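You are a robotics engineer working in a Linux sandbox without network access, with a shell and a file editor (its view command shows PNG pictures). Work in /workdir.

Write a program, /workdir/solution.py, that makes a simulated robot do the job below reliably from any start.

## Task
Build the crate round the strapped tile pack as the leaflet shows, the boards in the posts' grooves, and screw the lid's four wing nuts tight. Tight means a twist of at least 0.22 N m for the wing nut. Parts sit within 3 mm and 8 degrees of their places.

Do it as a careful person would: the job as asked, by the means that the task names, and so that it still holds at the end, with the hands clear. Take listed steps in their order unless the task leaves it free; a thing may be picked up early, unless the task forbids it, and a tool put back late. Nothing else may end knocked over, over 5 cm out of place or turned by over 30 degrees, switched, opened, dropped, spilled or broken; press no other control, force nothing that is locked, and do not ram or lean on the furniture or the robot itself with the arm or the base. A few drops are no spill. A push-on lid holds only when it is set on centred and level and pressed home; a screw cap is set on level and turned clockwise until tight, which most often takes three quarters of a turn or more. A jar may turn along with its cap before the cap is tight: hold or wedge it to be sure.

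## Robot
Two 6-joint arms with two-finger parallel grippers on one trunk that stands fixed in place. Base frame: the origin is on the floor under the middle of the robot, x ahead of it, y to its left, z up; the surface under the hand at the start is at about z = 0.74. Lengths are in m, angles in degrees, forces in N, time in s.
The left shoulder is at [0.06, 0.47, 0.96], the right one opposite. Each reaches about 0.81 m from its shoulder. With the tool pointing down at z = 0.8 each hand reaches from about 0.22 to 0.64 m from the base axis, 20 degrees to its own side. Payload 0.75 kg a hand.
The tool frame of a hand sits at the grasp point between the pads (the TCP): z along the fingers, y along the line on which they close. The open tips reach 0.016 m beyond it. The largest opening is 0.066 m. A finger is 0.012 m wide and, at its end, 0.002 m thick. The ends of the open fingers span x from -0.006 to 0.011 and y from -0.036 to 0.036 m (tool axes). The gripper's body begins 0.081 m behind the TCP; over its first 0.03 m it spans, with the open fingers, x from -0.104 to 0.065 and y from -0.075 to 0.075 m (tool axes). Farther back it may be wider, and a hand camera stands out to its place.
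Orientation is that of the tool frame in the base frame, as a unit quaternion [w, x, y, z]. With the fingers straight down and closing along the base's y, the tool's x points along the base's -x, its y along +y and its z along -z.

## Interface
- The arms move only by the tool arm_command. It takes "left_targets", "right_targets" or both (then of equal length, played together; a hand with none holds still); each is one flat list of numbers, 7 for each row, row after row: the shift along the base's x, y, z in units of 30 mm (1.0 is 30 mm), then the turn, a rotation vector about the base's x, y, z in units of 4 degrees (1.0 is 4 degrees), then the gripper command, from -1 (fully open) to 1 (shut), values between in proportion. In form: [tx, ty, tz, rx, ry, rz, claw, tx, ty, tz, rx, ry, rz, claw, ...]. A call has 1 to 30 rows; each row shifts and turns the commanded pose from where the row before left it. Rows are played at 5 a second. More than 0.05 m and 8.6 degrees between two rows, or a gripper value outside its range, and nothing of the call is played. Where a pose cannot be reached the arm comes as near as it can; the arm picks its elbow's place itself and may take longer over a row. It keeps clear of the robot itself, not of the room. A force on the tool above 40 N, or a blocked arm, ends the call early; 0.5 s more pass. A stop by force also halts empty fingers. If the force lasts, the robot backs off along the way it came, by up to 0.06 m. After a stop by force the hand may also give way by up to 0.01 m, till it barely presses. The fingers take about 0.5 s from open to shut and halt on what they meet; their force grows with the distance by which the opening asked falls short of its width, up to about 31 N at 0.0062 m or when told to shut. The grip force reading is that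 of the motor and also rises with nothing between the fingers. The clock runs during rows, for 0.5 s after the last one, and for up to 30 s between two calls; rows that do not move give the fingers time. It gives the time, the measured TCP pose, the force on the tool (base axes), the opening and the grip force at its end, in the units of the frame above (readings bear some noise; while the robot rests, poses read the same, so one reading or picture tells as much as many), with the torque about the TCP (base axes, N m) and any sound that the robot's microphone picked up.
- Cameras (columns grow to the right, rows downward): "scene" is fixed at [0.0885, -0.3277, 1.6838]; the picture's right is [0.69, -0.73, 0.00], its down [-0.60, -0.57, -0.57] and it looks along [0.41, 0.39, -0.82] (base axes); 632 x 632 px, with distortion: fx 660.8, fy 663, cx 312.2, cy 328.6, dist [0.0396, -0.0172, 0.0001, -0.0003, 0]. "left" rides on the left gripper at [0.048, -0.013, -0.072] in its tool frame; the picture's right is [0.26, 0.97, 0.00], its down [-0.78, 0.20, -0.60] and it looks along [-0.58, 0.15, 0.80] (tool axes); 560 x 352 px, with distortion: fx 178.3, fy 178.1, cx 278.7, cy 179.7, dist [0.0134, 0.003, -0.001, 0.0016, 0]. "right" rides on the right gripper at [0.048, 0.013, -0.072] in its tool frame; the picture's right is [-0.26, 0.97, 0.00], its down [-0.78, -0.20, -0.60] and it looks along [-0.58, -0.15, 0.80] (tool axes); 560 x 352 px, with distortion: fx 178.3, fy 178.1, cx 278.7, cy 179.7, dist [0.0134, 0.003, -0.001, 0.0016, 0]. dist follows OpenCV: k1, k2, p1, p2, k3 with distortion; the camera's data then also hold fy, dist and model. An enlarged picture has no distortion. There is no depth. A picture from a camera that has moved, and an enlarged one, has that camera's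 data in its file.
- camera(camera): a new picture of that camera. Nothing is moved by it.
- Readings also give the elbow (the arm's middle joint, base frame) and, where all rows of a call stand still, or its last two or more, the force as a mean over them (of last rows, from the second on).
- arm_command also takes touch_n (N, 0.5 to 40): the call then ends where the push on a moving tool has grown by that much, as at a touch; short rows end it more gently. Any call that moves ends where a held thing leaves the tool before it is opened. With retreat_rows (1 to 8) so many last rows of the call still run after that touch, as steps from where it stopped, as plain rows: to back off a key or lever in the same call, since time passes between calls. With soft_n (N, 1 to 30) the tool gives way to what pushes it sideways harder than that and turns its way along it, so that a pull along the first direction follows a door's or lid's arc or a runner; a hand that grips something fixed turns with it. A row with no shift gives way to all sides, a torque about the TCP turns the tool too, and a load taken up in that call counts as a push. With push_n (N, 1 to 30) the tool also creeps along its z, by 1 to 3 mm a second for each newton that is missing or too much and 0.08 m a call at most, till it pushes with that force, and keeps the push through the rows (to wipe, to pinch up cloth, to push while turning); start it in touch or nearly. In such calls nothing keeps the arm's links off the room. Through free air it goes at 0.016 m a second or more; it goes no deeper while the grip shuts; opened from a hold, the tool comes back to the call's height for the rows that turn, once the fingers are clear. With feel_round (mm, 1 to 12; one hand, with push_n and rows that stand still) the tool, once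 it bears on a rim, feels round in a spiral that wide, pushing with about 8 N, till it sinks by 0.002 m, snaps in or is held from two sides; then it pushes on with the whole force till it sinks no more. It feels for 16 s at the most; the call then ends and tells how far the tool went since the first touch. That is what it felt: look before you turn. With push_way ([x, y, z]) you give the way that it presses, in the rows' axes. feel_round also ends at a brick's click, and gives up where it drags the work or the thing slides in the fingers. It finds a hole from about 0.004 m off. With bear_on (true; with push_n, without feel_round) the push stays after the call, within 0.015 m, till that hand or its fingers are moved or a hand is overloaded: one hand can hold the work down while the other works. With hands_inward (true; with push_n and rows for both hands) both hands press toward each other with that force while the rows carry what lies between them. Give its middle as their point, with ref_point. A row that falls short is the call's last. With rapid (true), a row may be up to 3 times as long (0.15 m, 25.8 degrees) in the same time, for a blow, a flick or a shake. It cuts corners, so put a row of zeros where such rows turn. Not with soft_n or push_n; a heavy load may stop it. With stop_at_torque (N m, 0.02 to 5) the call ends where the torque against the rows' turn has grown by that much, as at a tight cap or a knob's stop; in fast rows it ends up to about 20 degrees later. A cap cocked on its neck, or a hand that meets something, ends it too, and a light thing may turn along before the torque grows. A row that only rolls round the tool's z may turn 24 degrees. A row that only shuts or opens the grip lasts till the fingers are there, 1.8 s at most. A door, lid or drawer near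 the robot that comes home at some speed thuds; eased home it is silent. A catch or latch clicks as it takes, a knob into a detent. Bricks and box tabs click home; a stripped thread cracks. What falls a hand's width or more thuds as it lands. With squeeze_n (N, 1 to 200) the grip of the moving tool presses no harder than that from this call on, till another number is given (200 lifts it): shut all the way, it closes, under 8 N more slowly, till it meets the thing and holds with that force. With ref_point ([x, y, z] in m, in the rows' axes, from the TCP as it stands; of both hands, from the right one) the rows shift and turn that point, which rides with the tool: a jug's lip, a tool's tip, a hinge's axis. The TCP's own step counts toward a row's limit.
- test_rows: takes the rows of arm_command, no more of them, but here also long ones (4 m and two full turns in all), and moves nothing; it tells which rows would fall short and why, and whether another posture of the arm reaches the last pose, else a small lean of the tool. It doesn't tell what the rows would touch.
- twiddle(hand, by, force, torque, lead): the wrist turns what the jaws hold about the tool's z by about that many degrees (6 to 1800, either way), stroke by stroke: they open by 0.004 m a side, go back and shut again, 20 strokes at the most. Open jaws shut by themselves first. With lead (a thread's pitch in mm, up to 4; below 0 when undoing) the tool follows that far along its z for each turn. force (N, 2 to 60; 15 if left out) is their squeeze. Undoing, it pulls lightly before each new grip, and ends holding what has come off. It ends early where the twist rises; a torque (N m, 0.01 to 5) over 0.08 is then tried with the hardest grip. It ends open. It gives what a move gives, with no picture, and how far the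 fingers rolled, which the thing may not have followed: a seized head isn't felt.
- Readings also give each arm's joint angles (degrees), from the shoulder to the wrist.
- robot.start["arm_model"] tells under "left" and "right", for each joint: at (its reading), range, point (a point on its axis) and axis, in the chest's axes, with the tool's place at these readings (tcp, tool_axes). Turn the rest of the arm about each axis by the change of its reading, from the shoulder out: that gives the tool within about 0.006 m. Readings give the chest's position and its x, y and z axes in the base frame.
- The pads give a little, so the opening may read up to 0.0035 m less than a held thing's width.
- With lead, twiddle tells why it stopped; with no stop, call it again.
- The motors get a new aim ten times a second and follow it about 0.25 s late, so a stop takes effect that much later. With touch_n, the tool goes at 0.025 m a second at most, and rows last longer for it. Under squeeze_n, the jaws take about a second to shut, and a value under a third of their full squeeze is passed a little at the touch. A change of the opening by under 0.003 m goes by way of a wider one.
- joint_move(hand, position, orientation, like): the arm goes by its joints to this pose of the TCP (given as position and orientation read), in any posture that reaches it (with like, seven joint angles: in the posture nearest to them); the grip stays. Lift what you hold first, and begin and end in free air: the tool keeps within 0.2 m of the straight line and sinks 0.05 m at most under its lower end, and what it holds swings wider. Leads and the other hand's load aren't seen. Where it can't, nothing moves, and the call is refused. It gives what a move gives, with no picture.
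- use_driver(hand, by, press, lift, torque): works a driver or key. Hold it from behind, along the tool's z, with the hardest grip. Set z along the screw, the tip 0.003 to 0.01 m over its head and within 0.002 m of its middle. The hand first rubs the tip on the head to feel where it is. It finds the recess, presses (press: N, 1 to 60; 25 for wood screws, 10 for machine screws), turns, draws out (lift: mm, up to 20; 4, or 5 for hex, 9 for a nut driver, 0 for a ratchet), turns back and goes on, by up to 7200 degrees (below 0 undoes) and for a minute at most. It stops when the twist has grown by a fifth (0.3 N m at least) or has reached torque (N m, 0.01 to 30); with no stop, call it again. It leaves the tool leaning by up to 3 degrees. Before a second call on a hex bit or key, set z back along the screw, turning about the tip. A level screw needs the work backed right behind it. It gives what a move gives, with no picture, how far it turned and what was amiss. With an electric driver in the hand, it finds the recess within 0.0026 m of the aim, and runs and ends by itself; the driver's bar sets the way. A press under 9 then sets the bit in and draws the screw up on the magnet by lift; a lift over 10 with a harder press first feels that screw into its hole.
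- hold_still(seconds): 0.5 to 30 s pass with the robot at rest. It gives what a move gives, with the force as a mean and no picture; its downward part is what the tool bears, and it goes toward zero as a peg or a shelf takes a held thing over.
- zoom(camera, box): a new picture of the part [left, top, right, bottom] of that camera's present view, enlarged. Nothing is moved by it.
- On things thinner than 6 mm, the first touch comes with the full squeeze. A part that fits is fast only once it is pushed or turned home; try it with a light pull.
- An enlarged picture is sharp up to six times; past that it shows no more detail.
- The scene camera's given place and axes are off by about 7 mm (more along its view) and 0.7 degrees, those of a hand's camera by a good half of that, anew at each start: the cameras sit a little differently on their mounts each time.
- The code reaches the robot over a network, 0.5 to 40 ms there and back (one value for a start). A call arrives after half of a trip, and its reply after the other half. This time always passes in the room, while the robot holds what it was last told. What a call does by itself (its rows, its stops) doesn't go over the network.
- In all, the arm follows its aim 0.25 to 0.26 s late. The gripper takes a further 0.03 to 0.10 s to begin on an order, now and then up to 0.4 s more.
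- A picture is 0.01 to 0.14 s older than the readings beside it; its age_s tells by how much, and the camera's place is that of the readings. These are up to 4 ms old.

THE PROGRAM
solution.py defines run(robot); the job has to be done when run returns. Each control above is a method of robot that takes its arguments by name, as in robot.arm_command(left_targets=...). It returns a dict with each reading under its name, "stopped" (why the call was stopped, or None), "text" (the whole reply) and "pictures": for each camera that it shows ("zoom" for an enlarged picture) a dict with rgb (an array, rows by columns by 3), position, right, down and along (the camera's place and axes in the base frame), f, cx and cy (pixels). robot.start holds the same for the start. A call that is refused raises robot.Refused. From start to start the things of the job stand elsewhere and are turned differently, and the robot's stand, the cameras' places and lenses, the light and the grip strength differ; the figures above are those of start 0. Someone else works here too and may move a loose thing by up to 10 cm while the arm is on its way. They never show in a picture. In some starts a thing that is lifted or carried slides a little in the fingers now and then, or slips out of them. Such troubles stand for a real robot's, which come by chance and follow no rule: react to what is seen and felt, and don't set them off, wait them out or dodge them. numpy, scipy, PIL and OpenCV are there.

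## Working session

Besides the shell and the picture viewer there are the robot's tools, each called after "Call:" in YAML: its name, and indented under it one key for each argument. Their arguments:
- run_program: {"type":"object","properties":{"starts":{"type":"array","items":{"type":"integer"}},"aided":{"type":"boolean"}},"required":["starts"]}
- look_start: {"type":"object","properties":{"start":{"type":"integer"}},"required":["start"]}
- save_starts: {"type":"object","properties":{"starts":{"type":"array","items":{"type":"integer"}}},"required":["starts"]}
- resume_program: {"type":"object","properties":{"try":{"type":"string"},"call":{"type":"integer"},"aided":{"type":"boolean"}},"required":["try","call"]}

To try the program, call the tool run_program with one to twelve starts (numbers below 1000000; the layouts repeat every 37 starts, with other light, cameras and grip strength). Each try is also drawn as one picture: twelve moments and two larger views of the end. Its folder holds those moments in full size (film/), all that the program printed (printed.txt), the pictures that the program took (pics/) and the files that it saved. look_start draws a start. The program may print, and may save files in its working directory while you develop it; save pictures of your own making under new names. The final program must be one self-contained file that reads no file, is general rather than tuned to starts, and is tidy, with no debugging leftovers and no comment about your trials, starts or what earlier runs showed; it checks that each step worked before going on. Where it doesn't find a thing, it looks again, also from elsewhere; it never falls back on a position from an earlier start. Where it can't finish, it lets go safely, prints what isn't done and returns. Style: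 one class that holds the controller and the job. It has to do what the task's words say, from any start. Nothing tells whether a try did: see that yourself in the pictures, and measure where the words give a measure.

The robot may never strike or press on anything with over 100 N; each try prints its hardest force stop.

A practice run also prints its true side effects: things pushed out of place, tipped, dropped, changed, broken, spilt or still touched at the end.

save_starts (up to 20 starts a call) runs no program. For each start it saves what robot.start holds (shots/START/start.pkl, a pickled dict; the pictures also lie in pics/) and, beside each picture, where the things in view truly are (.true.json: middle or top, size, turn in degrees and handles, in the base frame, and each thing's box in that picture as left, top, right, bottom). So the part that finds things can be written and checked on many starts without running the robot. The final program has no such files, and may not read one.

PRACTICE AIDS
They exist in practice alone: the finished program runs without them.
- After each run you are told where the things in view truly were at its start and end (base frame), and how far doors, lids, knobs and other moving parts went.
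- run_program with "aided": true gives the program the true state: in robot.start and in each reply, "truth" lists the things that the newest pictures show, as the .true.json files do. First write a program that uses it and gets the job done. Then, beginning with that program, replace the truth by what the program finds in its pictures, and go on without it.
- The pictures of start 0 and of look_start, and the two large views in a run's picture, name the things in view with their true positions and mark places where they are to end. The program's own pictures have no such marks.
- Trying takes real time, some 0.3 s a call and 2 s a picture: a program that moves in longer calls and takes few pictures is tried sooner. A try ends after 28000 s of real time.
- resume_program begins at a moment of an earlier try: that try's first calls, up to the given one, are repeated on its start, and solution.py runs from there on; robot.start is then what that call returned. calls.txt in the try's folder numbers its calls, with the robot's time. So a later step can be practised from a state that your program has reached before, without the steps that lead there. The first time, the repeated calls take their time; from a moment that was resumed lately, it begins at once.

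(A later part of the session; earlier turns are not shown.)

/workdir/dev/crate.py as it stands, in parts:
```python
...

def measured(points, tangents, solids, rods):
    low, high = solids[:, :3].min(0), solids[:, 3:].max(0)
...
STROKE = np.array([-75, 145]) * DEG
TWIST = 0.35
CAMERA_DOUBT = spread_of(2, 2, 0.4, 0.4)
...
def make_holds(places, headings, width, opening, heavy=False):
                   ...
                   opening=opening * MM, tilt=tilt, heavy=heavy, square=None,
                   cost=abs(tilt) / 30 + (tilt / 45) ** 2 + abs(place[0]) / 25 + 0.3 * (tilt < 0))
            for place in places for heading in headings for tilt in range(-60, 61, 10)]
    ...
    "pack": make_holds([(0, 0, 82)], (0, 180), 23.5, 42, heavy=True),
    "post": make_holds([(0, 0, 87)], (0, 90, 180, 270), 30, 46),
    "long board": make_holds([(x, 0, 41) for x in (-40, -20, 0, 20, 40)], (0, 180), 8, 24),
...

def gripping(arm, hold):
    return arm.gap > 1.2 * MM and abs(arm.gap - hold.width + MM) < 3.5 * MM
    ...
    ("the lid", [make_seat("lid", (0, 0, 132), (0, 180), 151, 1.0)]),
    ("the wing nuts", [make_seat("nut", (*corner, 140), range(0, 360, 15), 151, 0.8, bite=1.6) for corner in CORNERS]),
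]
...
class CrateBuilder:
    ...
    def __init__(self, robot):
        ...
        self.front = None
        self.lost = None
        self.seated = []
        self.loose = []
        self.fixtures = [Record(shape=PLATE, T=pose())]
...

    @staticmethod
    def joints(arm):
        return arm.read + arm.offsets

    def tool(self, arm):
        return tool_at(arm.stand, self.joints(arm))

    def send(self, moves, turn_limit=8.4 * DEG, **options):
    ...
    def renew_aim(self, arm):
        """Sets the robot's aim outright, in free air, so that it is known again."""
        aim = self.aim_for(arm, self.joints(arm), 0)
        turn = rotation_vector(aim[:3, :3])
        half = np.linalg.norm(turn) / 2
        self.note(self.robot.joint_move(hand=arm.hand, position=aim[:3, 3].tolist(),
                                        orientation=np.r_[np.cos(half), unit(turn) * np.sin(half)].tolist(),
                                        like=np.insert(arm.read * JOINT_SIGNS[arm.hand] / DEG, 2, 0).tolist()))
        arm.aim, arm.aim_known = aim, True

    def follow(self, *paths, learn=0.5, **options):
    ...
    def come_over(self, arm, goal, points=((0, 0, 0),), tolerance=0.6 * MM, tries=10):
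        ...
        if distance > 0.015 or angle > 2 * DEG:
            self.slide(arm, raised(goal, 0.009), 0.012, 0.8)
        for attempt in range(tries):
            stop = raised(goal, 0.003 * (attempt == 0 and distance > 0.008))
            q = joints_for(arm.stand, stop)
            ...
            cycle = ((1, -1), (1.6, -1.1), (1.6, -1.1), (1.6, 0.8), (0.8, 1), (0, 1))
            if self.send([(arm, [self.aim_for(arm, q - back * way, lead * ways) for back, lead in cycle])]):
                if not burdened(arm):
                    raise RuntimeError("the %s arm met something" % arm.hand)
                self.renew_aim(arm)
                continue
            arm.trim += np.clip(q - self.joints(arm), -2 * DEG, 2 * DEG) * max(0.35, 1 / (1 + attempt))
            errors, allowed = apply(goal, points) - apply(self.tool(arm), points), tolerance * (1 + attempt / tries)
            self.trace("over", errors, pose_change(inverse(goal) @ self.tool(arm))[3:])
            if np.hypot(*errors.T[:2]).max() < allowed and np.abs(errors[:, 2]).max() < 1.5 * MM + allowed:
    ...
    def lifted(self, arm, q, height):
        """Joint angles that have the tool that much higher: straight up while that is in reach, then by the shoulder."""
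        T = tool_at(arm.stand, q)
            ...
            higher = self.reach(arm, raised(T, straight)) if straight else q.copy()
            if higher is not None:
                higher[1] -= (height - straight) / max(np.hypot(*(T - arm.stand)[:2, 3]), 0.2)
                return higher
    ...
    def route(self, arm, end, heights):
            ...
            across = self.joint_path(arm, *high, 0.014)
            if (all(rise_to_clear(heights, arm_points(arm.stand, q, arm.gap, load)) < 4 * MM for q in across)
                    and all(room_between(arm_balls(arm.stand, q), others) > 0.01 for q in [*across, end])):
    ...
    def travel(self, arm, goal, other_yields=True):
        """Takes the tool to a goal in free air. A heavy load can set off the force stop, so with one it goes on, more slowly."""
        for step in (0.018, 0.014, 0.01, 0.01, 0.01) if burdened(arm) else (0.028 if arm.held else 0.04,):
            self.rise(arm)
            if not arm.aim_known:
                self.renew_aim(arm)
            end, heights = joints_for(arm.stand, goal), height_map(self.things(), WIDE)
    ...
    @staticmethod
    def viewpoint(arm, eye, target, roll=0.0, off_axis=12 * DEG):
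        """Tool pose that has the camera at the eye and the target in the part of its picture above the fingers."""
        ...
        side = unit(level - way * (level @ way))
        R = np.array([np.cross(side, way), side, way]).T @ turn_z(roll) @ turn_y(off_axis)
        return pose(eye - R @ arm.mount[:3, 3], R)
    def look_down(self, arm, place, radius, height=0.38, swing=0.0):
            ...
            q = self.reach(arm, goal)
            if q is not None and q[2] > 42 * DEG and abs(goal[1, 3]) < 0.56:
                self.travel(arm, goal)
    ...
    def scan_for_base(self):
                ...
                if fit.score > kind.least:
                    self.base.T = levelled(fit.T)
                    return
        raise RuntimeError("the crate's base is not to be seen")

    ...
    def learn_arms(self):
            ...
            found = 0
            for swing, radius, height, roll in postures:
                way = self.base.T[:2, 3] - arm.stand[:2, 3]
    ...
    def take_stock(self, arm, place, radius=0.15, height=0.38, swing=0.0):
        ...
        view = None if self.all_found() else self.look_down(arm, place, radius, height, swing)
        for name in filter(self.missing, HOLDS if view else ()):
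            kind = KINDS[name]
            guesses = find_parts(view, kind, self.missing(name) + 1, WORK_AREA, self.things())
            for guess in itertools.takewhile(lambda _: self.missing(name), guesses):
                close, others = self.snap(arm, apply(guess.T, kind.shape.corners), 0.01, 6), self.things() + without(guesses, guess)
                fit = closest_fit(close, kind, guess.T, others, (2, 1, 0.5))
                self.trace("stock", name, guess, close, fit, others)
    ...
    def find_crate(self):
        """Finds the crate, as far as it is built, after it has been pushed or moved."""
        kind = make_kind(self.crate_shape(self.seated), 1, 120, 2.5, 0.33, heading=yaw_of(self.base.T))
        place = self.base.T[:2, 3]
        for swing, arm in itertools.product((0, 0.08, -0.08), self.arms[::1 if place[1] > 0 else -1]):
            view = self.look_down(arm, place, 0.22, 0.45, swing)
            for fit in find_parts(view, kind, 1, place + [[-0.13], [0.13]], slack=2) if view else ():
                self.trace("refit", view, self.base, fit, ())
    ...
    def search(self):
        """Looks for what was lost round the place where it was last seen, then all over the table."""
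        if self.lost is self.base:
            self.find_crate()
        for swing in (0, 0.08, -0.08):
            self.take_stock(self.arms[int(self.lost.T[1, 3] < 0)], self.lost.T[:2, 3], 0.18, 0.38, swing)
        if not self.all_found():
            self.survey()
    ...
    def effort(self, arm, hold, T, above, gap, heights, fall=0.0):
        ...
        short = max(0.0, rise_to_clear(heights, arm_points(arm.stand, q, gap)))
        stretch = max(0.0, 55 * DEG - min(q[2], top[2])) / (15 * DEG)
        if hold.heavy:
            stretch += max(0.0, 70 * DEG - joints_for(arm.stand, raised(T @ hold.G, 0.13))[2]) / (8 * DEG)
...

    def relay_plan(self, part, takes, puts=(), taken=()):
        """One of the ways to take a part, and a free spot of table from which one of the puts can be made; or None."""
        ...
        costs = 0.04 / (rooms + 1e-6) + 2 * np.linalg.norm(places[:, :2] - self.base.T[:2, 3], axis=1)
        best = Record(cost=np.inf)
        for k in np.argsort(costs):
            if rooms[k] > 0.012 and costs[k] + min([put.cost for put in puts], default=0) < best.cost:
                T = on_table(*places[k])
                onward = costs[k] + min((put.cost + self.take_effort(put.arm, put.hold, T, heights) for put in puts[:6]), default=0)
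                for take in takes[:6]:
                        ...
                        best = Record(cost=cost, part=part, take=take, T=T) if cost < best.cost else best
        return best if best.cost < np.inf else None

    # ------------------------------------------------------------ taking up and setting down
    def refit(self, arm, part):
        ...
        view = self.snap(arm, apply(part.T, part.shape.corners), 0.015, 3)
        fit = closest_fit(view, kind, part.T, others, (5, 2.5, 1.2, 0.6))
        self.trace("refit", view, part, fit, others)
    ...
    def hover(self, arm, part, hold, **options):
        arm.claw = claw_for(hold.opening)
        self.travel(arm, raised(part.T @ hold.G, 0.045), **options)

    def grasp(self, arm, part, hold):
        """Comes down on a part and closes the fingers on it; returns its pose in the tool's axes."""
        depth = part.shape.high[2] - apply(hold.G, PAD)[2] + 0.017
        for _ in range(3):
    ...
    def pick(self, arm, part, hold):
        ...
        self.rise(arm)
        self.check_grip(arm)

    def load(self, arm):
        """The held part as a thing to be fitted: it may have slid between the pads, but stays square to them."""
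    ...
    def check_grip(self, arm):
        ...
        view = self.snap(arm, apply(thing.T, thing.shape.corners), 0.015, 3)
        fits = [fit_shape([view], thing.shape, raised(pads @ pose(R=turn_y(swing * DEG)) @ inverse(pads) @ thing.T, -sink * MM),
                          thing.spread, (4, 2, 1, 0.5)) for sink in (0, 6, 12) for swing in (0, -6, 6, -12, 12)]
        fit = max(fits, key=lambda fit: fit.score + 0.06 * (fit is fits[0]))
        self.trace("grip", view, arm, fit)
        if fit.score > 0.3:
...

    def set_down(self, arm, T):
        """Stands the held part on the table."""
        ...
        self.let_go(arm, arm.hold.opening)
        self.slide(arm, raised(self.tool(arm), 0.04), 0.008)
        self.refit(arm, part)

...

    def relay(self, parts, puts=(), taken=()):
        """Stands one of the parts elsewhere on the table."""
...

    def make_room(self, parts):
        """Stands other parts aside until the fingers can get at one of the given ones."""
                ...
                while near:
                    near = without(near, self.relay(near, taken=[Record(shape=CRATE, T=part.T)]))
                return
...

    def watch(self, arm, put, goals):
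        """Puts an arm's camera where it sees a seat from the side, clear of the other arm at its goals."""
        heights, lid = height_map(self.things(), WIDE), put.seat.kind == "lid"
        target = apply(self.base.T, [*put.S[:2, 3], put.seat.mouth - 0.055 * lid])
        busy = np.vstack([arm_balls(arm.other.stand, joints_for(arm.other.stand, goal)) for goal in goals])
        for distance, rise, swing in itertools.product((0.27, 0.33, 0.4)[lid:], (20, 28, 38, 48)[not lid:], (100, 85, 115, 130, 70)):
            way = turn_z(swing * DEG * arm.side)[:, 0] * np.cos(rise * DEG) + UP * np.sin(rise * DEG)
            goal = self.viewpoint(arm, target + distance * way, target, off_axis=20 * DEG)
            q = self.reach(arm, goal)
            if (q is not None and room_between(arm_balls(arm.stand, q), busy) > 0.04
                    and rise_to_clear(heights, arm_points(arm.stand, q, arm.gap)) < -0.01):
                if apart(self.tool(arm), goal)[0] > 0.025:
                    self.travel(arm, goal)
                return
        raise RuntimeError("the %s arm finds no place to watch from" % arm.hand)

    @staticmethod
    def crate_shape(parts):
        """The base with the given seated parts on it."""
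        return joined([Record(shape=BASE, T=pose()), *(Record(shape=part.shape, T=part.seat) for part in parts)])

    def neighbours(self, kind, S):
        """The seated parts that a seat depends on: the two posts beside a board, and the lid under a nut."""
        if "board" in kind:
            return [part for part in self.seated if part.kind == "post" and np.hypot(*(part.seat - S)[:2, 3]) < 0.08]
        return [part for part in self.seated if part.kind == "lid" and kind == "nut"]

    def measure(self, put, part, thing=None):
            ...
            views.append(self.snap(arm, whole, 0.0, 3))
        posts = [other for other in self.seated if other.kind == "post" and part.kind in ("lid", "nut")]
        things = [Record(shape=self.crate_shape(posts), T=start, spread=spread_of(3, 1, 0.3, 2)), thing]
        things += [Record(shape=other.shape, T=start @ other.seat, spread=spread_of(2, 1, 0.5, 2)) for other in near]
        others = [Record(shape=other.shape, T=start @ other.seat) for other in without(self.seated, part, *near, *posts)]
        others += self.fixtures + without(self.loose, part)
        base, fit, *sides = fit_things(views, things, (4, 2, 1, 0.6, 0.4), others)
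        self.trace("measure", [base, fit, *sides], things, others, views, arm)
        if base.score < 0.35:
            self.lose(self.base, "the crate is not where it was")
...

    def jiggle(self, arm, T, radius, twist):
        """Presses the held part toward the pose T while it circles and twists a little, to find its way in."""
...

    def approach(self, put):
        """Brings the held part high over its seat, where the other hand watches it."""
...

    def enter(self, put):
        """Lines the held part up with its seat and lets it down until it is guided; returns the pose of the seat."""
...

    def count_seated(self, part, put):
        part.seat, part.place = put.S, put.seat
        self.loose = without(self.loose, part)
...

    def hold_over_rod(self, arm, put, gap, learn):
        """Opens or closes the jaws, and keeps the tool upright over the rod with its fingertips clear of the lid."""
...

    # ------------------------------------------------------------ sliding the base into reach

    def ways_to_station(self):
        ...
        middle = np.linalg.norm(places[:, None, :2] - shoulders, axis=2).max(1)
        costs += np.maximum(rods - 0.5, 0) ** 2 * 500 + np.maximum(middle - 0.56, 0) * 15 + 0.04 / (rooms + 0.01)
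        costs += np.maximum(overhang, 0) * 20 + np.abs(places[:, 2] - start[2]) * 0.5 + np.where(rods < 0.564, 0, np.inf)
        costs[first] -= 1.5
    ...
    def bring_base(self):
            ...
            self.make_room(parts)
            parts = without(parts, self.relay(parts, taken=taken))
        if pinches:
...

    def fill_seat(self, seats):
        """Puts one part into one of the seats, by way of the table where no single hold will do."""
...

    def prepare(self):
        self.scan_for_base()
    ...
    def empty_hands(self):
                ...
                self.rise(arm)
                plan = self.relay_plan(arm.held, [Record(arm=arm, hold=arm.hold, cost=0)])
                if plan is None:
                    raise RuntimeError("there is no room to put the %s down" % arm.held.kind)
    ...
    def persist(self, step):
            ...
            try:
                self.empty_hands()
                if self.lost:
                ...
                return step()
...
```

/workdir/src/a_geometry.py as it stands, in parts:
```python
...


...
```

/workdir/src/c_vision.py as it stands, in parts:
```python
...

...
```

View /workdir/dev/a.png

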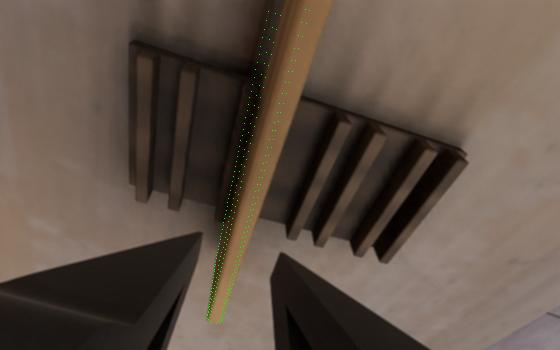

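```bash
cd /workdir; cp -r src dev/src_v2; cat > dev/e1.py <<'E'
from ed import *
S='/workdir/src/'
sub(S+'c_vision.py',[
('''def spread_of(''','''def best_fit(views, shape, starts, spread, reaches, others=()):
    """The best of the fits from several poses; that from the first is taken if it is good or nearly the best."""
    first = fit_shape(views, shape, starts[0], spread, reaches, others)
    if first.score > 0.58:
        return first
    rest = max((fit_shape(views, shape, T, spread, reaches, others) for T in starts[1:]), key=lambda fit: fit.score, default=first)
    return rest if rest.score > first.score + 0.06 else first


def round_about(T, distance):
    """A pose, and eight more at that distance round it on the level."""
    return [T] + [pose(distance * turn_z(k * np.pi / 4)[0]) @ T for k in range(8)]


def spread_of('''),
('''def closest_fit(view, kind, T, others, reaches):
    """The fit of a part that stands at about T or, if it is a post, is turned from there by quarter turns."""
    fit = fit_shape([view], kind.shape, T, spread_of(4, 1, 0.5, 4), reaches, others)''',
'''def closest_fit(view, kind, starts, others, reaches):
    """The fit of a part that stands at about one of the poses or, if it is a post, is turned from there by quarter turns."""
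    fit = best_fit([view], kind.shape, starts, spread_of(4, 1, 0.5, 4), reaches, others)'''),
])
sub(S+'d_room.py',[
('abs(place[0]) / 25 + 0.3 * (tilt < 0))','(abs(place[0]) + place[2] - places[0][2]) / 25 + 0.3 * (tilt < 0))'),
('"post": make_holds([(0, 0, 87)],','"post": make_holds([(0, 0, 72), (0, 0, 87)],'),
('''def gripping(''','''def clearing(part, hold):
    """How far above a hold the tool has its fingertips well clear of the part's top."""
    return apply(part.T, part.shape.corners)[:, 2].max() - apply(part.T @ hold.G, PAD)[2] + 0.017


def gripping('''),
('TWIST = 0.35','TWIST = 0.31'),
('0.8, bite=1.6)','0.8, bite=1.3)'),
])
sub(S+'e_control.py',[
('''        self.lost = None
        self.seated''','''        self.lost = None
        self.slack = None
        self.seated'''),
('''so that it is known again."""
        aim = self.aim_for(arm, self.joints(arm), 0)
        turn = rotation_vector(aim[:3, :3])
        half = np.linalg.norm(turn) / 2
        self.note(self.robot.joint_move(hand=arm.hand, position=aim[:3, 3].tolist(),
                                        orientation=np.r_[np.cos(half), unit(turn) * np.sin(half)].tolist(),
                                        like=np.insert(arm.read * JOINT_SIGNS[arm.hand] / DEG, 2, 0).tolist()))
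        arm.aim, arm.aim_known = aim, True
''','''so that it is known again. Where that is refused, the estimate stays."""
        aim = self.aim_for(arm, self.joints(arm), 0)
        turn = rotation_vector(aim[:3, :3])
        half = np.linalg.norm(turn) / 2
        with contextlib.suppress(self.robot.Refused):
            self.note(self.robot.joint_move(hand=arm.hand, position=aim[:3, 3].tolist(),
                                            orientation=np.r_[np.cos(half), unit(turn) * np.sin(half)].tolist(),
                                            like=np.insert(arm.read * JOINT_SIGNS[arm.hand] / DEG, 2, 0).tolist()))
            arm.aim, arm.aim_known = aim, True
'''),
('''            self.slide(arm, raised(goal, 0.009), 0.012, 0.8)
''','''            self.slide(arm, raised(goal, 0.009), 0.012, 0.8)
        trim, misses = arm.trim.copy(), 0
'''),
('''            if self.send([(arm, [self.aim_for(arm, q - back * way, lead * ways) for back, lead in cycle])]):
                if not burdened(arm):
                    raise RuntimeError("the %s arm met something" % arm.hand)
                self.renew_aim(arm)
                continue
            arm.trim += np.clip(q - self.joints(arm), -2 * DEG, 2 * DEG) * max(0.35, 1 / (1 + attempt))
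            errors, allowed = apply(goal, points) - apply(self.tool(arm), points), tolerance * (1 + attempt / tries)
''','''            stopped = self.send([(arm, [self.aim_for(arm, q - back * way, lead * ways) for back, lead in cycle])])
            errors, allowed = apply(goal, points) - apply(self.tool(arm), points), tolerance * (1 + attempt / tries)
            misses += bool(stopped) or np.abs(errors).max() > 0.012
            if misses > 3:
                arm.trim = trim
                raise RuntimeError("the %s arm has met something" % arm.hand)
            if stopped:
                self.renew_aim(arm)
                continue
            arm.trim += np.clip(q - self.joints(arm), -2 * DEG, 2 * DEG) * max(0.35, 1 / (1 + attempt))
'''),
('''straight up while that is in reach, then by the shoulder."""''','''straight up while the elbow stays bent, then by the shoulder."""'''),
('''            if higher is not None:
                higher[1]''','''            if higher is not None and (higher[2] > BENT or not straight):
                higher[1]'''),
('''            if (all(rise_to_clear(heights, arm_points(arm.stand, q, arm.gap, load)) < 4 * MM for q in across)''',
'''            if (all(rise_to_clear(heights, arm_points(arm.stand, q, arm.gap, load)) < (-0.02 if level else 0.004) for q in across)'''),
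('''A heavy load can set off the force stop, so with one it goes on, more slowly."""
        for step in (0.018, 0.014, 0.01, 0.01, 0.01) if burdened(arm) else (0.028 if arm.held else 0.04,):''',
'''The joints' friction can set off the force stop; it then goes on more slowly."""
        for step in (0.018, 0.014, 0.01, 0.01, 0.01) if burdened(arm) else (0.028 if arm.held else 0.04, 0.018, 0.012):'''),
])
sub(S+'a_geometry.py',[('import functools','import contextlib\nimport functools'),
('JOINT_HIGH = np.array([150, 66, 165, 120, 120, 166]) * DEG\n','JOINT_HIGH = np.array([150, 66, 165, 120, 120, 166]) * DEG\nBENT = 42 * DEG\n')])
sub(S+'f_look.py',[
('q[2] > 42 * DEG','q[2] > BENT'),
('''        for name in filter(self.missing, HOLDS if view else ()):
            kind = KINDS[name]
            guesses = find_parts(view, kind, self.missing(name) + 1, WORK_AREA, self.things())
''','''        for name in filter(self.missing, HOLDS if view else ()):
            kind = KINDS[name]
            guesses = find_parts(view, kind, self.missing(name) + 1, WORK_AREA, [thing for thing in self.things() if thing.shape is not RACK])
'''),
('closest_fit(close, kind, guess.T, others','closest_fit(close, kind, [guess.T], others'),
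('1, 120, 2.5, 0.33, heading','1, 180, 2.5, 0.33, heading'),
('''            view = self.look_down(arm, place, 0.22, 0.45, swing)
''','''            view = None if arm.held else self.look_down(arm, place, 0.22, 0.45, swing)
'''),
('''        if self.lost is self.base:
            self.find_crate()
        for swing''','''        for swing'''),
('''                    self.base.T = levelled(fit.T)
                    return
        raise RuntimeError("the crate is not to be seen")''','''                    self.base.T, self.lost = levelled(fit.T), None
                    return
        raise RuntimeError("the crate is not to be seen")'''),
])
f=S+'g_handle.py'
sub(f,[
('''        stretch = max(0.0, 55 * DEG - min(q[2], top[2])) / (15 * DEG)
''','''        elbow = min(q[2], top[2]) / DEG
        stretch = max(0.0, 55 - elbow) / 15 + (max(0.0, 44 - elbow) / 4) ** 2
'''),
('''    def relay_plan(self, part, takes, puts=(), taken=()):''','''    def relay_plan(self, part, takes, puts=(), taken=(), limit=np.inf):'''),
('''        best = Record(cost=np.inf)
''','''        puts = easiest_first({(put.arm.hand, id(put.hold)): put for put in puts[::-1]}.values())[:8]
        best = Record(cost=limit)
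'''),
('for put in puts[:6])','for put in puts)'),
('''        return best if best.cost < np.inf else None
''','''        return best if best.cost < limit else None

    def easiest_relay(self, parts, puts=(), taken=(), limit=np.inf):
        """A plan to stand one of the parts elsewhere on the table, or None."""
        heights = height_map(self.things(), ROOMY)
        options = [(part, self.ways_to_take(part, heights)) for part in parts]
        options = sorted((option for option in options if option[1]), key=lambda option: option[1][0].cost)
        return next(filter(None, (self.relay_plan(part, takes, puts, taken, limit) for part, takes in options)), None)
'''),
('closest_fit(view, kind, part.T, others','closest_fit(view, kind, round_about(part.T, 5 * MM), others'),
('raised(part.T @ hold.G, 0.045), **options','raised(part.T @ hold.G, clearing(part, hold) + 0.014), **options'),
('depth = part.shape.high[2] - apply(hold.G, PAD)[2] + 0.017','depth = clearing(part, hold)'),
('''        self.rise(arm)
        self.check_grip(arm)
''','''        self.check_grip(arm)
        self.insist_on_grip(arm)
'''),
('''        fits = [fit_shape([view], thing.shape, raised(pads @ pose(R=turn_y(swing * DEG)) @ inverse(pads) @ thing.T, -sink * MM),
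                          thing.spread, (4, 2, 1, 0.5)) for sink in (0, 6, 12) for swing in (0, -6, 6, -12, 12)]
        fit = max(fits, key=lambda fit: fit.score + 0.06 * (fit is fits[0]))
''','''        starts = [raised(pads @ pose(R=turn_y(swing * DEG)) @ inverse(pads) @ thing.T, -sink * MM)
                  for sink in (0, 6, 12, 18) for swing in (0, -7, 7, -14, 14)]
        fit = best_fit([view], thing.shape, starts, thing.spread, (4, 2, 1, 0.5))
'''),
('''    def set_down(self, arm, T):''','''    @staticmethod
    def insist_on_grip(arm):
        """Gives up a grip in which the part has swung far or sunk to the fingertips."""
        if apart(arm.grip, inverse(arm.hold.G))[1] > 12 * DEG or apply(inverse(arm.grip), PAD)[2] > arm.held.shape.high[2] - MM:
            raise RuntimeError("the %s has slid in the fingers" % arm.held.kind)

    def set_down(self, arm, T):'''),
('''        self.slide(arm, raised(self.tool(arm), 0.04), 0.008)
        self.refit(arm, part)''','''        self.slide(arm, raised(self.tool(arm), clearing(part, arm.hold) + 0.008), 0.008)
        self.refit(arm, part)'''),
('near = without(near, self.relay(near, taken=[Record(shape=CRATE, T=part.T)]))','near = without(near, self.relay(self.easiest_relay(near, taken=[Record(shape=CRATE, T=part.T)])))'),
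])
cut(f,'    def relay(self','    def make_room','''    def relay(self, plan):
        """Stands a part elsewhere on the table, and returns it."""
        if plan is None:
            raise RuntimeError("there is no way to bring the next part into reach")
        self.trace("relay", plan)
        self.pick(plan.take.arm, plan.part, plan.take.hold)
        self.set_down(plan.take.arm, plan.T)
        return plan.part

''')
cut(f,'    def watch(self','    @staticmethod\n    def crate_shape','''    def watch(self, arm, put, goals):
        """Puts an arm's camera where it sees a seat from the side, between its open fingers, clear of the other arm at its goals."""
        heights, lid, holder = height_map(self.things(), WIDE), put.seat.kind == "lid", arm.other
        target = apply(self.base.T, [*put.S[:2, 3], put.seat.mouth - 0.02 * lid])
        busy = np.vstack([arm_balls(holder.stand, joints_for(holder.stand, goal)) for goal in goals])
        points = apply(inverse(put.hold.G), KINDS[put.seat.kind].shape.corners * [0.7, 0.7, 0.1])
        places = []
        for distance, rise, swing in itertools.product((0.27, 0.33, 0.4)[lid:], (20, 28, 38, 48), range(55, 150, 15)):
            way = turn_z(swing * DEG * arm.side)[:, 0] * np.cos(rise * DEG) + UP * np.sin(rise * DEG)
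            eye = target + distance * way
            goal = self.viewpoint(arm, eye, target, off_axis=26 * DEG, aside=7 * DEG * arm.side)
            q = self.reach(arm, goal)
            if (q is not None and q[2] > BENT and room_between(arm_balls(arm.stand, q), busy) > 0.04
                    and rise_to_clear(heights, arm_points(arm.stand, q, 0.066)) < -0.01):
                hidden = blocked(points, apply(inverse(goals[0]), eye), gripper_shape(round(put.hold.width / MM)).solids, 0).mean()
                places.append(Record(goal=goal, cost=3 * hidden + 5 * distance + abs(rise - 26) / 20 + abs(swing - 100) / 90
                                     + abs(way @ goals[0][:3, 0])))
        if not places:
            raise RuntimeError("the %s arm finds no place to watch from" % arm.hand)
        arm.claw = -1.0
        self.travel(arm, easiest_first(places)[0].goal)

''')
sub(S+'f_look.py',[('roll=0.0, off_axis=12 * DEG):','roll=0.0, off_axis=12 * DEG, aside=0.0):'),
('@ turn_z(roll) @ turn_y(off_axis)','@ turn_z(roll) @ rotation([aside, 0, 0]) @ turn_y(off_axis)')])
cut(f,'    def neighbours(self','    def measure','''    def neighbours(self, kind, S):
        """The two seated posts beside a board's seat."""
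        return [part for part in self.seated if "board" in kind and part.kind == "post" and np.hypot(*(part.seat - S)[:2, 3]) < 0.08]

''')
sub(f,[
('''        posts = [other for other in self.seated if other.kind == "post" and part.kind in ("lid", "nut")]
        things = [Record(shape=self.crate_shape(posts), T=start, spread=spread_of(3, 1, 0.3, 2)), thing]
        things += [Record(shape=other.shape, T=start @ other.seat, spread=spread_of(2, 1, 0.5, 2)) for other in near]
        others = [Record(shape=other.shape, T=start @ other.seat) for other in without(self.seated, part, *near, *posts)]
        others += self.fixtures + without(self.loose, part)
''','''        frame = [other for other in without(self.seated, part, *near) if other.kind in ("post", "lid")]
        shape, others = self.crate_shape(frame), self.fixtures + without(self.loose, part)
        start = levelled(best_fit(views, shape, round_about(start, 4 * MM)[::2], spread_of(4, 1, 0.3, 2), (5, 2.5, 1),
                                  self.things(self.base)).T @ pose(UP * put.seat.mouth))
        things = [Record(shape=shape, T=start, spread=spread_of(3, 1, 0.3, 2)), thing]
        things += [Record(shape=other.shape, T=start @ other.seat, spread=spread_of(2, 1, 0.5, 2)) for other in near]
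        others += [Record(shape=other.shape, T=start @ other.seat) for other in without(self.seated, part, *near, *frame)]
'''),
('if base.score < 0.35:','if base.score < 0.26:'),
])
cut(f,'    def jiggle(self','    def approach','''    def jiggle(self, arm, T, radius, twist, descent=0.0):
        """Presses the held part down to the pose T while it circles and twists a little, to find its way in."""
        shares = np.arange(1, 41) / 40
        circling = [T @ pose(radius * min(0.3 + share, 1) * turn_z(10 * np.pi * share)[:, 0] + UP * descent * max(1 - 1.25 * share, 0),
                             turn_z(twist * np.sin(7 * np.pi * share))) for share in shares]
        self.follow((arm, [joints_for(arm.stand, P @ inverse(arm.grip)) for P in [*circling, T]]), learn=0)

''')
cut(f,'    def enter(self','    def count_seated','''    def errors_at_mouth(self, put):
        """How far the held part's feet are from the mouth of its seat, and the pose of the seat."""
        fit, goal = self.measure(put, put.arm.held)
        put.arm.grip, feet = inverse(self.tool(put.arm)) @ fit.T, FEET[put.seat.kind]
        errors = apply(inverse(raised(goal, put.seat.mouth - put.S[2, 3])) @ fit.T, feet) - feet
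        self.trace("align", errors)
        return Record(aside=np.hypot(*errors.T[:2]).max(), low=errors[:, 2].min(), high=errors[:, 2].max(),
                      inside=errors[:, 2].max() < -put.seat.bite and np.abs(errors[:, :2]).max() < 3.5 * MM), goal

    def enter(self, put):
        """Lines the held part up with its seat and lets it down until it is guided; returns the pose of the seat."""
        arm, entry, presses = put.arm, put.seat.mouth - put.S[2, 3], 0
        for attempt in range(18):
            errors, goal = self.errors_at_mouth(put)
            if errors.inside:
                return goal
            if errors.low < MM:
                self.slide(arm, raised(self.tool(arm), 0.008 - errors.low), 0.004)
            self.insist_on_grip(arm)
            if not (MM < errors.low and errors.high < 8 * MM and errors.aside < put.seat.play * (1 + attempt / 8)):
                self.come_over(arm, raised(goal, entry + 0.005) @ inverse(arm.grip), apply(arm.grip, FEET[put.seat.kind]),
                               0.55 * put.seat.play, 7)
                continue
            if presses:
                self.jiggle(arm, raised(goal, entry - 0.006), (1.2 + 0.3 * presses) * MM, 0.6 * DEG, 0.008)
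            else:
                self.slide(arm, raised(goal, entry - 0.006) @ inverse(arm.grip), 0.003)
            presses += 1
        raise RuntimeError("the %s does not go in" % put.seat.kind)

    def let_down(self, put, goal):
        """Lowers the held part, which is guided already, into its seat, lets go and checks that it sits there."""
        arm, part, entry = put.arm, put.arm.held, put.seat.mouth - put.S[2, 3]
        end = raised(goal, put.short - 1.5 * MM)
        height = (self.tool(arm) @ arm.grip - end)[2, 3]
        for stop in np.linspace(height, 0, int(height / 0.04) + 2)[1:]:
            if self.slide(arm, raised(end, stop) @ inverse(arm.grip), 0.006, 0.5 * (stop > 0)) > (8 if stop else 4) * MM:
                self.jiggle(arm, raised(end, stop - 2 * MM), 1.2 * MM, (3 if part.kind == "post" else 1) * DEG)
            self.trace("down", (self.tool(arm) @ arm.grip - raised(end, stop))[:3, 3])
            if (self.tool(arm) @ arm.grip - end)[2, 3] > stop + 8 * MM:
                self.slide(arm, raised(goal, entry + 0.01) @ inverse(arm.grip), 0.006)
                raise RuntimeError("the %s sticks on its way down" % part.kind)
        self.let_go(arm, arm.hold.width + RELEASE)
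        part.T = goal
        self.slide(arm, raised(self.tool(arm), max(entry * ("board" in part.kind), clearing(part, arm.hold) + 0.008)), 0.008)
        self.count_seated(part, put)
        if not self.sits(put, part, spread_of(1, 2, 1, 1)):
            self.lose(part, "the %s does not sit in its place" % part.kind)
        part.place = put.seat

    def sits(self, put, part, spread):
        """Whether the pictures show a part that has been let go in its seat."""
        fit, goal = self.measure(put, part, Record(shape=part.shape, T=self.base.T @ part.seat, spread=spread))
        self.trace("seated", fit, goal)
        top = part.shape.high * UP
        return fit.score > 0.2 and np.abs(apply(fit.T, top) - apply(goal, top)).max() < 4 * MM

''')
sub(f,[('part.seat, part.place = put.S, put.seat','part.seat, part.place = put.S, None')])
f=S+'h_job.py'
cut(f,'    def hold_over_rod','    # ------------------------------------------------------------ sliding','''    def start_nut(self, put):
        """Turns the held nut, which is pressed on its rod, into the thread, and checks that before it is let go."""
        arm, part, angle = put.arm, put.arm.held, STROKE[1] - put.arm.read[5]
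        self.roll(arm, angle, 12 * DEG)
        if not self.errors_at_mouth(put)[0].inside:
            self.roll(arm, -angle, 12 * DEG)
            raise RuntimeError("the nut has not taken the thread")
        self.let_go(arm, arm.hold.opening)
        self.count_seated(part, put)
        self.slack = Record(part=part, put=put)

    def over_nut(self, put, wrist):
        """The upright tool pose, with the wrist at that angle, that has the fingertips beside the wings and clear of the lid."""
        T = pointing(apply(self.base.T, put.S[:3, 3] + 0.024 * UP), 0, 0)
        return T @ pose(R=turn_z(wrist - joints_for(put.arm.stand, T)[5]))

    def run_down(self, put):
        """Turns a nut, with the half-open jaws as a spanner on its wings, until the twist is well over what is asked."""
        arm, idle = put.arm, []
        for _ in range(16):
            self.set_gap(arm, put.hold.opening)
            self.roll(arm, STROKE[0] - arm.read[5], 22 * DEG)
            self.come_over(arm, self.over_nut(put, STROKE[0]), tolerance=1.5 * MM, tries=4)
            self.set_gap(arm, 0.026)
            stopped = self.roll(arm, STROKE[1] - arm.read[5], 16 * DEG, stop_at_torque=0.2)
            self.trace("stroke", arm, put, stopped)
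            free, twists = np.median(idle) if idle else 0.08, []
            if not stopped and arm.twist < free + 0.2:
                idle.append(arm.twist)
                continue
            self.send([(arm, [self.aim_for(arm, joints_for(arm.stand, self.over_nut(put, arm.read[5])), 0)])])
            while len(twists) < 12 and arm.read[5] < 160 * DEG:
                self.roll(arm, 3 * DEG, 1.6 * DEG)
                self.trace("stroke", arm, put, None)
                twists.append(arm.twist - free)
                if twists[-1] > TWIST or (np.array(twists) > TWIST - 0.05).sum() > 3:
                    return self.trace("tight", arm.twist, free)
        raise RuntimeError("the nut does not get tight")

    def tighten(self, part, put):
        """Tightens a nut that has taken the thread, and checks that it is down on the lid."""
        arm, goal = put.arm, raised(self.over_nut(put, STROKE[0]), 0.035)
        if apart(self.tool(arm), goal)[0] > 0.035:
            self.watch(arm.other, put, [goal @ pose(R=turn_z(k * np.pi / 4)) for k in range(8)])
            arm.claw = claw_for(put.hold.opening)
            self.travel(arm, goal, other_yields=False)
        self.run_down(put)
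        part.seat = pose(put.S[:3, 3], turn_z(yaw_of(inverse(self.base.T) @ self.tool(arm)) + WING_LAG))
        self.roll(arm, -20 * DEG)
        self.set_gap(arm, put.hold.opening)
        self.slide(arm, raised(self.tool(arm), 0.035), 0.008)
        if not self.sits(put, part, spread_of(2, 2, 0.5, 12)):
            raise RuntimeError("the nut is not down on the lid")
        part.place, self.slack = put.seat, None

''')
sub(S+'d_room.py',[('TWIST = 0.31','TWIST = 0.31\nWING_LAG = 55 * DEG')])
sub(f,[('parts = without(parts, self.relay(parts, taken=taken))','parts = without(parts, self.relay(self.easiest_relay(parts, taken=taken)))'),
('''        costs += np.maximum(rods - 0.5, 0) ** 2 * 500 + np.maximum(middle - 0.56, 0) * 15 + 0.04 / (rooms + 0.01)
''','''        costs += np.maximum(rods - 0.5, 0) ** 2 * 500 + np.maximum(rods - 0.535, 0) ** 2 * 4000
        costs += np.maximum(middle - 0.56, 0) * 15 + 0.04 / (rooms + 0.01)
''')])
cut(f,'    def fill_seat','    def prepare','''    def within_grasp(self, parts, puts):
        """A plan to take one of the parts straight to a seat; first stands one elsewhere if that makes it much easier."""
        for _ in range(3):
            plan = self.direct_plan(parts, puts)
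            detour = self.easiest_relay(parts, puts, limit=plan.take.cost + plan.put.cost - 0.5 if plan else np.inf)
            if plan and not detour:
                return plan
            leaning = [Record(arm=puts[0].arm, hold=hold, cost=hold.cost) for hold in HOLDS[parts[0].kind] if hold.tilt in (30, 60)]
            parts = [self.relay(detour or self.easiest_relay(parts, leaning))]
        raise RuntimeError("the %s is out of reach" % parts[0].kind)

    def fill_seat(self, seats):
        """Puts one part into one of the seats."""
        if not self.slack:
            seats = [seat for seat in seats if seat.kind == seats[0].kind]
            parts = [part for part in self.loose if part.kind == seats[0].kind]
            self.make_room(parts)
            puts = self.ways_to_seat(seats)
            if not puts:
                raise RuntimeError("no %s can be brought to its place" % seats[0].kind)
            plan = self.within_grasp(parts, puts)
            self.trace("plan", plan)
            self.pick(plan.take.arm, plan.part, plan.take.hold)
            self.approach(plan.put)
            goal = self.enter(plan.put)
            if plan.part.kind != "nut":
                return self.let_down(plan.put, goal)
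            self.start_nut(plan.put)
        return self.tighten(self.slack.part, self.slack.put)

''')
sub(f,[('''                plan = self.relay_plan(arm.held, [Record(arm=arm, hold=arm.hold, cost=0)])
''','''                hold = Record(**{**vars(arm.hold), "G": inverse(arm.grip)})
                plan = self.relay_plan(arm.held, [Record(arm=arm, hold=hold, cost=0)])
'''),
('''                self.empty_hands()
                if self.lost:
''','''                if self.lost is self.base:
                    self.find_crate()
                self.empty_hands()
                if self.lost:
''')])
E
cd dev; python3 e1.py && sh ../src/build.sh && python3 -c "import crate" && python3 - <<'E'
from crate import *
for s in (1,-1):
    m=np.array([0.048,-0.013*s,-0.072]); R=rotation([7*DEG*s,0,0])@turn_y(26*DEG); w=R.T@UP
    print(s,m+w*0.088/w[2])
E
```

```text
1 [ 0.00507953 -0.00097829  0.016     ]
-1 [0.00507953 0.00097829 0.016     ]
```

```bash
cd /workdir; cat > dev/e1.py <<'E'
from ed import *
S='/workdir/src/'
f=S+'g_handle.py'
sub(f,[
('''        shape, others = self.crate_shape(frame), self.fixtures + without(self.loose, part)
        start = levelled(best_fit(views, shape, round_about(start, 4 * MM)[::2], spread_of(4, 1, 0.3, 2), (5, 2.5, 1),
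                                  self.things(self.base)).T @ pose(UP * put.seat.mouth))
        things = [Record(shape=shape, T=start, spread=spread_of(3, 1, 0.3, 2)), thing]
        things += [Record(shape=other.shape, T=start @ other.seat, spread=spread_of(2, 1, 0.5, 2)) for other in near]
        others += [Record(shape=other.shape, T=start @ other.seat) for other in without(self.seated, part, *near, *frame)]
''','''        shape, rest = self.crate_shape(frame), without(self.seated, part, *near, *frame)
        others = self.fixtures + without(self.loose, part) + built_on(start, rest)
        rough = best_fit(views, shape, round_about(start, 4 * MM)[::2], spread_of(4, 1, 0.3, 2), (5, 2.5, 1),
                         [thing, *others, *built_on(start, near)])
        start = levelled(rough.T @ pose(UP * put.seat.mouth))
        things = [Record(shape=shape, T=start, spread=spread_of(3, 1, 0.3, 2)), thing, *built_on(start, near)]
'''),
('''        if apart(arm.grip, inverse(arm.hold.G))[1] > 12 * DEG or apply(inverse(arm.grip), PAD)[2] > arm.held.shape.high[2] - MM:
''','''        highest = (apply(arm.hold.G, PAD)[2] + arm.held.shape.high[2]) / 2 + 4 * MM
        if apart(arm.grip, inverse(arm.hold.G))[1] > 12 * DEG or apply(inverse(arm.grip), PAD)[2] > highest:
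'''),
])
sub(S+'d_room.py',[('''def arm_points(''','''def built_on(T, parts):
    """Seated parts as things, for a base that has the pose T."""
    return [Record(shape=part.shape, T=T @ part.seat, spread=spread_of(2, 1, 0.5, 2)) for part in parts]


def arm_points(''')])
sub(S+'e_control.py',[
('''        built = [Record(shape=part.shape, T=self.base.T @ part.seat) for part in self.seated]
        base = [] if self.base.T is None else [self.base]
        return without(base + built + self.fixtures''','''        crate = [] if self.base.T is None else [self.base, *built_on(self.base.T, self.seated)]
        return without(crate + self.fixtures'''),
('''        angles = np.linspace(0, angle, int(abs(angle) / step) + 2)[1:]
''','''        step = step if arm.aim_known else min(step, 8 * DEG)
        angles = np.linspace(0, angle, int(abs(angle) / step) + 2)[1:]
''')])
sub(S+'h_job.py',[
('turn_z(wrist - joints_for','turn_z(wrist + put.arm.offsets[5] - joints_for'),
('''            self.set_gap(arm, put.hold.opening)
            self.roll(arm, STROKE[0]''','''            self.set_gap(arm, put.hold.opening)
            if not arm.aim_known:
                self.renew_aim(arm)
            self.roll(arm, STROKE[0]''')])
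E
cd dev; python3 e1.py && sh ../src/build.sh && python3 t_st.py $(seq 0 36) 2>&1 | cut -c1-150
```

```text
0 300 0 0.3s 0.4s [495.  88. -89.] [315. 138. -89.] cost 4.2 1 ['0.0', '0.5']
1 300 0 0.2s 0.0s [ 324.  136. -166.] [ 324.  136. -166.] cost 1.2 0 False
2 300 0 0.3s 0.3s [513.  61. 171.] [ 313.   31. -104.] cost 4.2 2 ['0.0', '0.9']
3 300 0 0.3s 0.3s [564.  71. -57.] [344.  11. -92.] cost 3.6 2 ['0.3', '0.8']
4 300 0 0.3s 0.2s [601.  61. -89.] [341. 141. -89.] cost 5.2 2 ['0.3', '0.9']
5 300 0 0.3s 0.3s [542. -78.  87.] [362.   2.  87.] cost 2.9 2 ['0.5', '0.0']
6 300 0 0.3s 0.4s [425.  -1. -11.] [325.  -1.  -1.] cost 2.3 0 ['0.0', '0.3']
7 300 0 0.3s 0.4s [474.  24. -86.] [344.  24. -96.] cost 3.0 1 ['0.0', '0.3']
8 300 0 0.3s 0.4s [400.  48. 176.] [ 320.  128. -179.] cost 2.9 0 ['0.3', '0.0']
9 300 0 0.3s 0.4s [471.  20. 170.] [321.   0. 180.] cost 2.6 1 ['0.0', '0.5']
10 300 0 0.3s 0.0s [288. -18.  84.] [288. -18.  84.] cost 0.1 0 False
11 300 0 0.3s 0.4s [402.  54. -39.] [322.  24. -89.] cost 2.4 0 ['0.0', '0.3']
12 300 0 0.3s 0.4s [370. 119. 148.] [300.  29.  88.] cost 2.6 0 ['0.0', '0.5']
13 300 0 0.3s 0.3s [329.  63.  -2.] [309.  13.  -7.] cost 2.4 0 ['0.0', '0.0']
14 300 0 0.3s 0.3s [556. 111.  94.] [316. 121.  94.] cost 3.2 0 ['0.0', '0.9']
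15 300 0 0.3s 0.3s [ 346.   -8. -179.] [ 316.   -8. -179.] cost 1.9 0 ['0.0', '0.2']
16 300 0 0.3s 0.4s [416. 108.  -3.] [326. 128.  -3.] cost 3.4 1 ['0.0', '0.4']
17 300 0 0.3s 0.4s [438. -45. -77.] [348. -15. -82.] cost 1.7 0 ['0.3', '0.0']
18 300 0 0.3s 0.4s [370.  -1. 141.] [320.   9.  91.] cost 1.6 0 ['0.0', '0.0']
19 300 0 0.3s 0.4s [448.  10. -68.] [328.  10. -93.] cost 1.9 1 ['0.3', '0.0']
20 300 0 0.3s 0.4s [483. -60.   6.] [313. -10.   1.] cost 3.2 1 ['0.3', '0.5']
21 300 0 0.3s 0.3s [ 541.  -67. -172.] [321.  23. 173.] cost 4.9 2 ['1.1', '0.0']
22 300 0 0.3s 0.3s [ 472.   10. -110.] [362.   0. -90.] cost 2.3 0 ['0.0', '0.3']
23 300 0 0.2s 0.3s [357.  90. 152.] [327. 130. 177.] cost 3.0 0 ['0.0', '0.3']
24 300 0 0.3s 0.3s [ 441.   89. -162.] [341.  19. -97.] cost 2.7 0 ['0.0', '0.3']
25 48 0 0.2s 0.3s [ 496.  108. -174.] [376.  -2. -89.] cost 5.7 1 ['0.3', '0.5']
26 300 0 0.3s 0.3s [507. -40.  26.] [307. -30.  91.] cost 3.9 2 ['0.6', '0.0']
27 300 0 0.3s 0.0s [308.  -6. 172.] [308.  -6. 172.] cost 1.3 0 False
28 300 0 0.3s 0.3s [501. -26.  18.] [331.  14.  83.] cost 2.6 1 ['0.6', '0.0']
29 300 0 0.2s 0.0s [ 328. -117.   73.] [ 328. -117.   73.] cost 1.4 0 False
30 300 0 0.3s 0.2s [573. -12. -80.] [343.  -2. -90.] cost 2.5 2 ['0.5', '0.5']
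31 300 0 0.3s 0.4s [508.   2.  80.] [328.  22.  80.] cost 2.5 2 ['0.3', '0.5']
32 300 0 0.3s 0.3s [546. -18.  92.] [346.  12.  87.] cost 3.1 2 ['0.5', '0.3']
33 300 0 0.3s 0.4s [467.  81. -68.] [297.  31. -93.] cost 3.0 2 ['0.0', '0.5']
34 300 0 0.3s 0.2s [527.  61.  -2.] [337.  31.  78.] cost 4.3 2 ['0.6', '0.5']
35 300 0 0.3s 0.4s [415.  85. -87.] [ 325.   35. -112.] cost 2.5 1 ['0.0', '0.3']
36 146 0 0.3s 0.2s [526. -48. 178.] [396.  -8.  93.] cost 7.4 1 ['0.5', '0.6']
```

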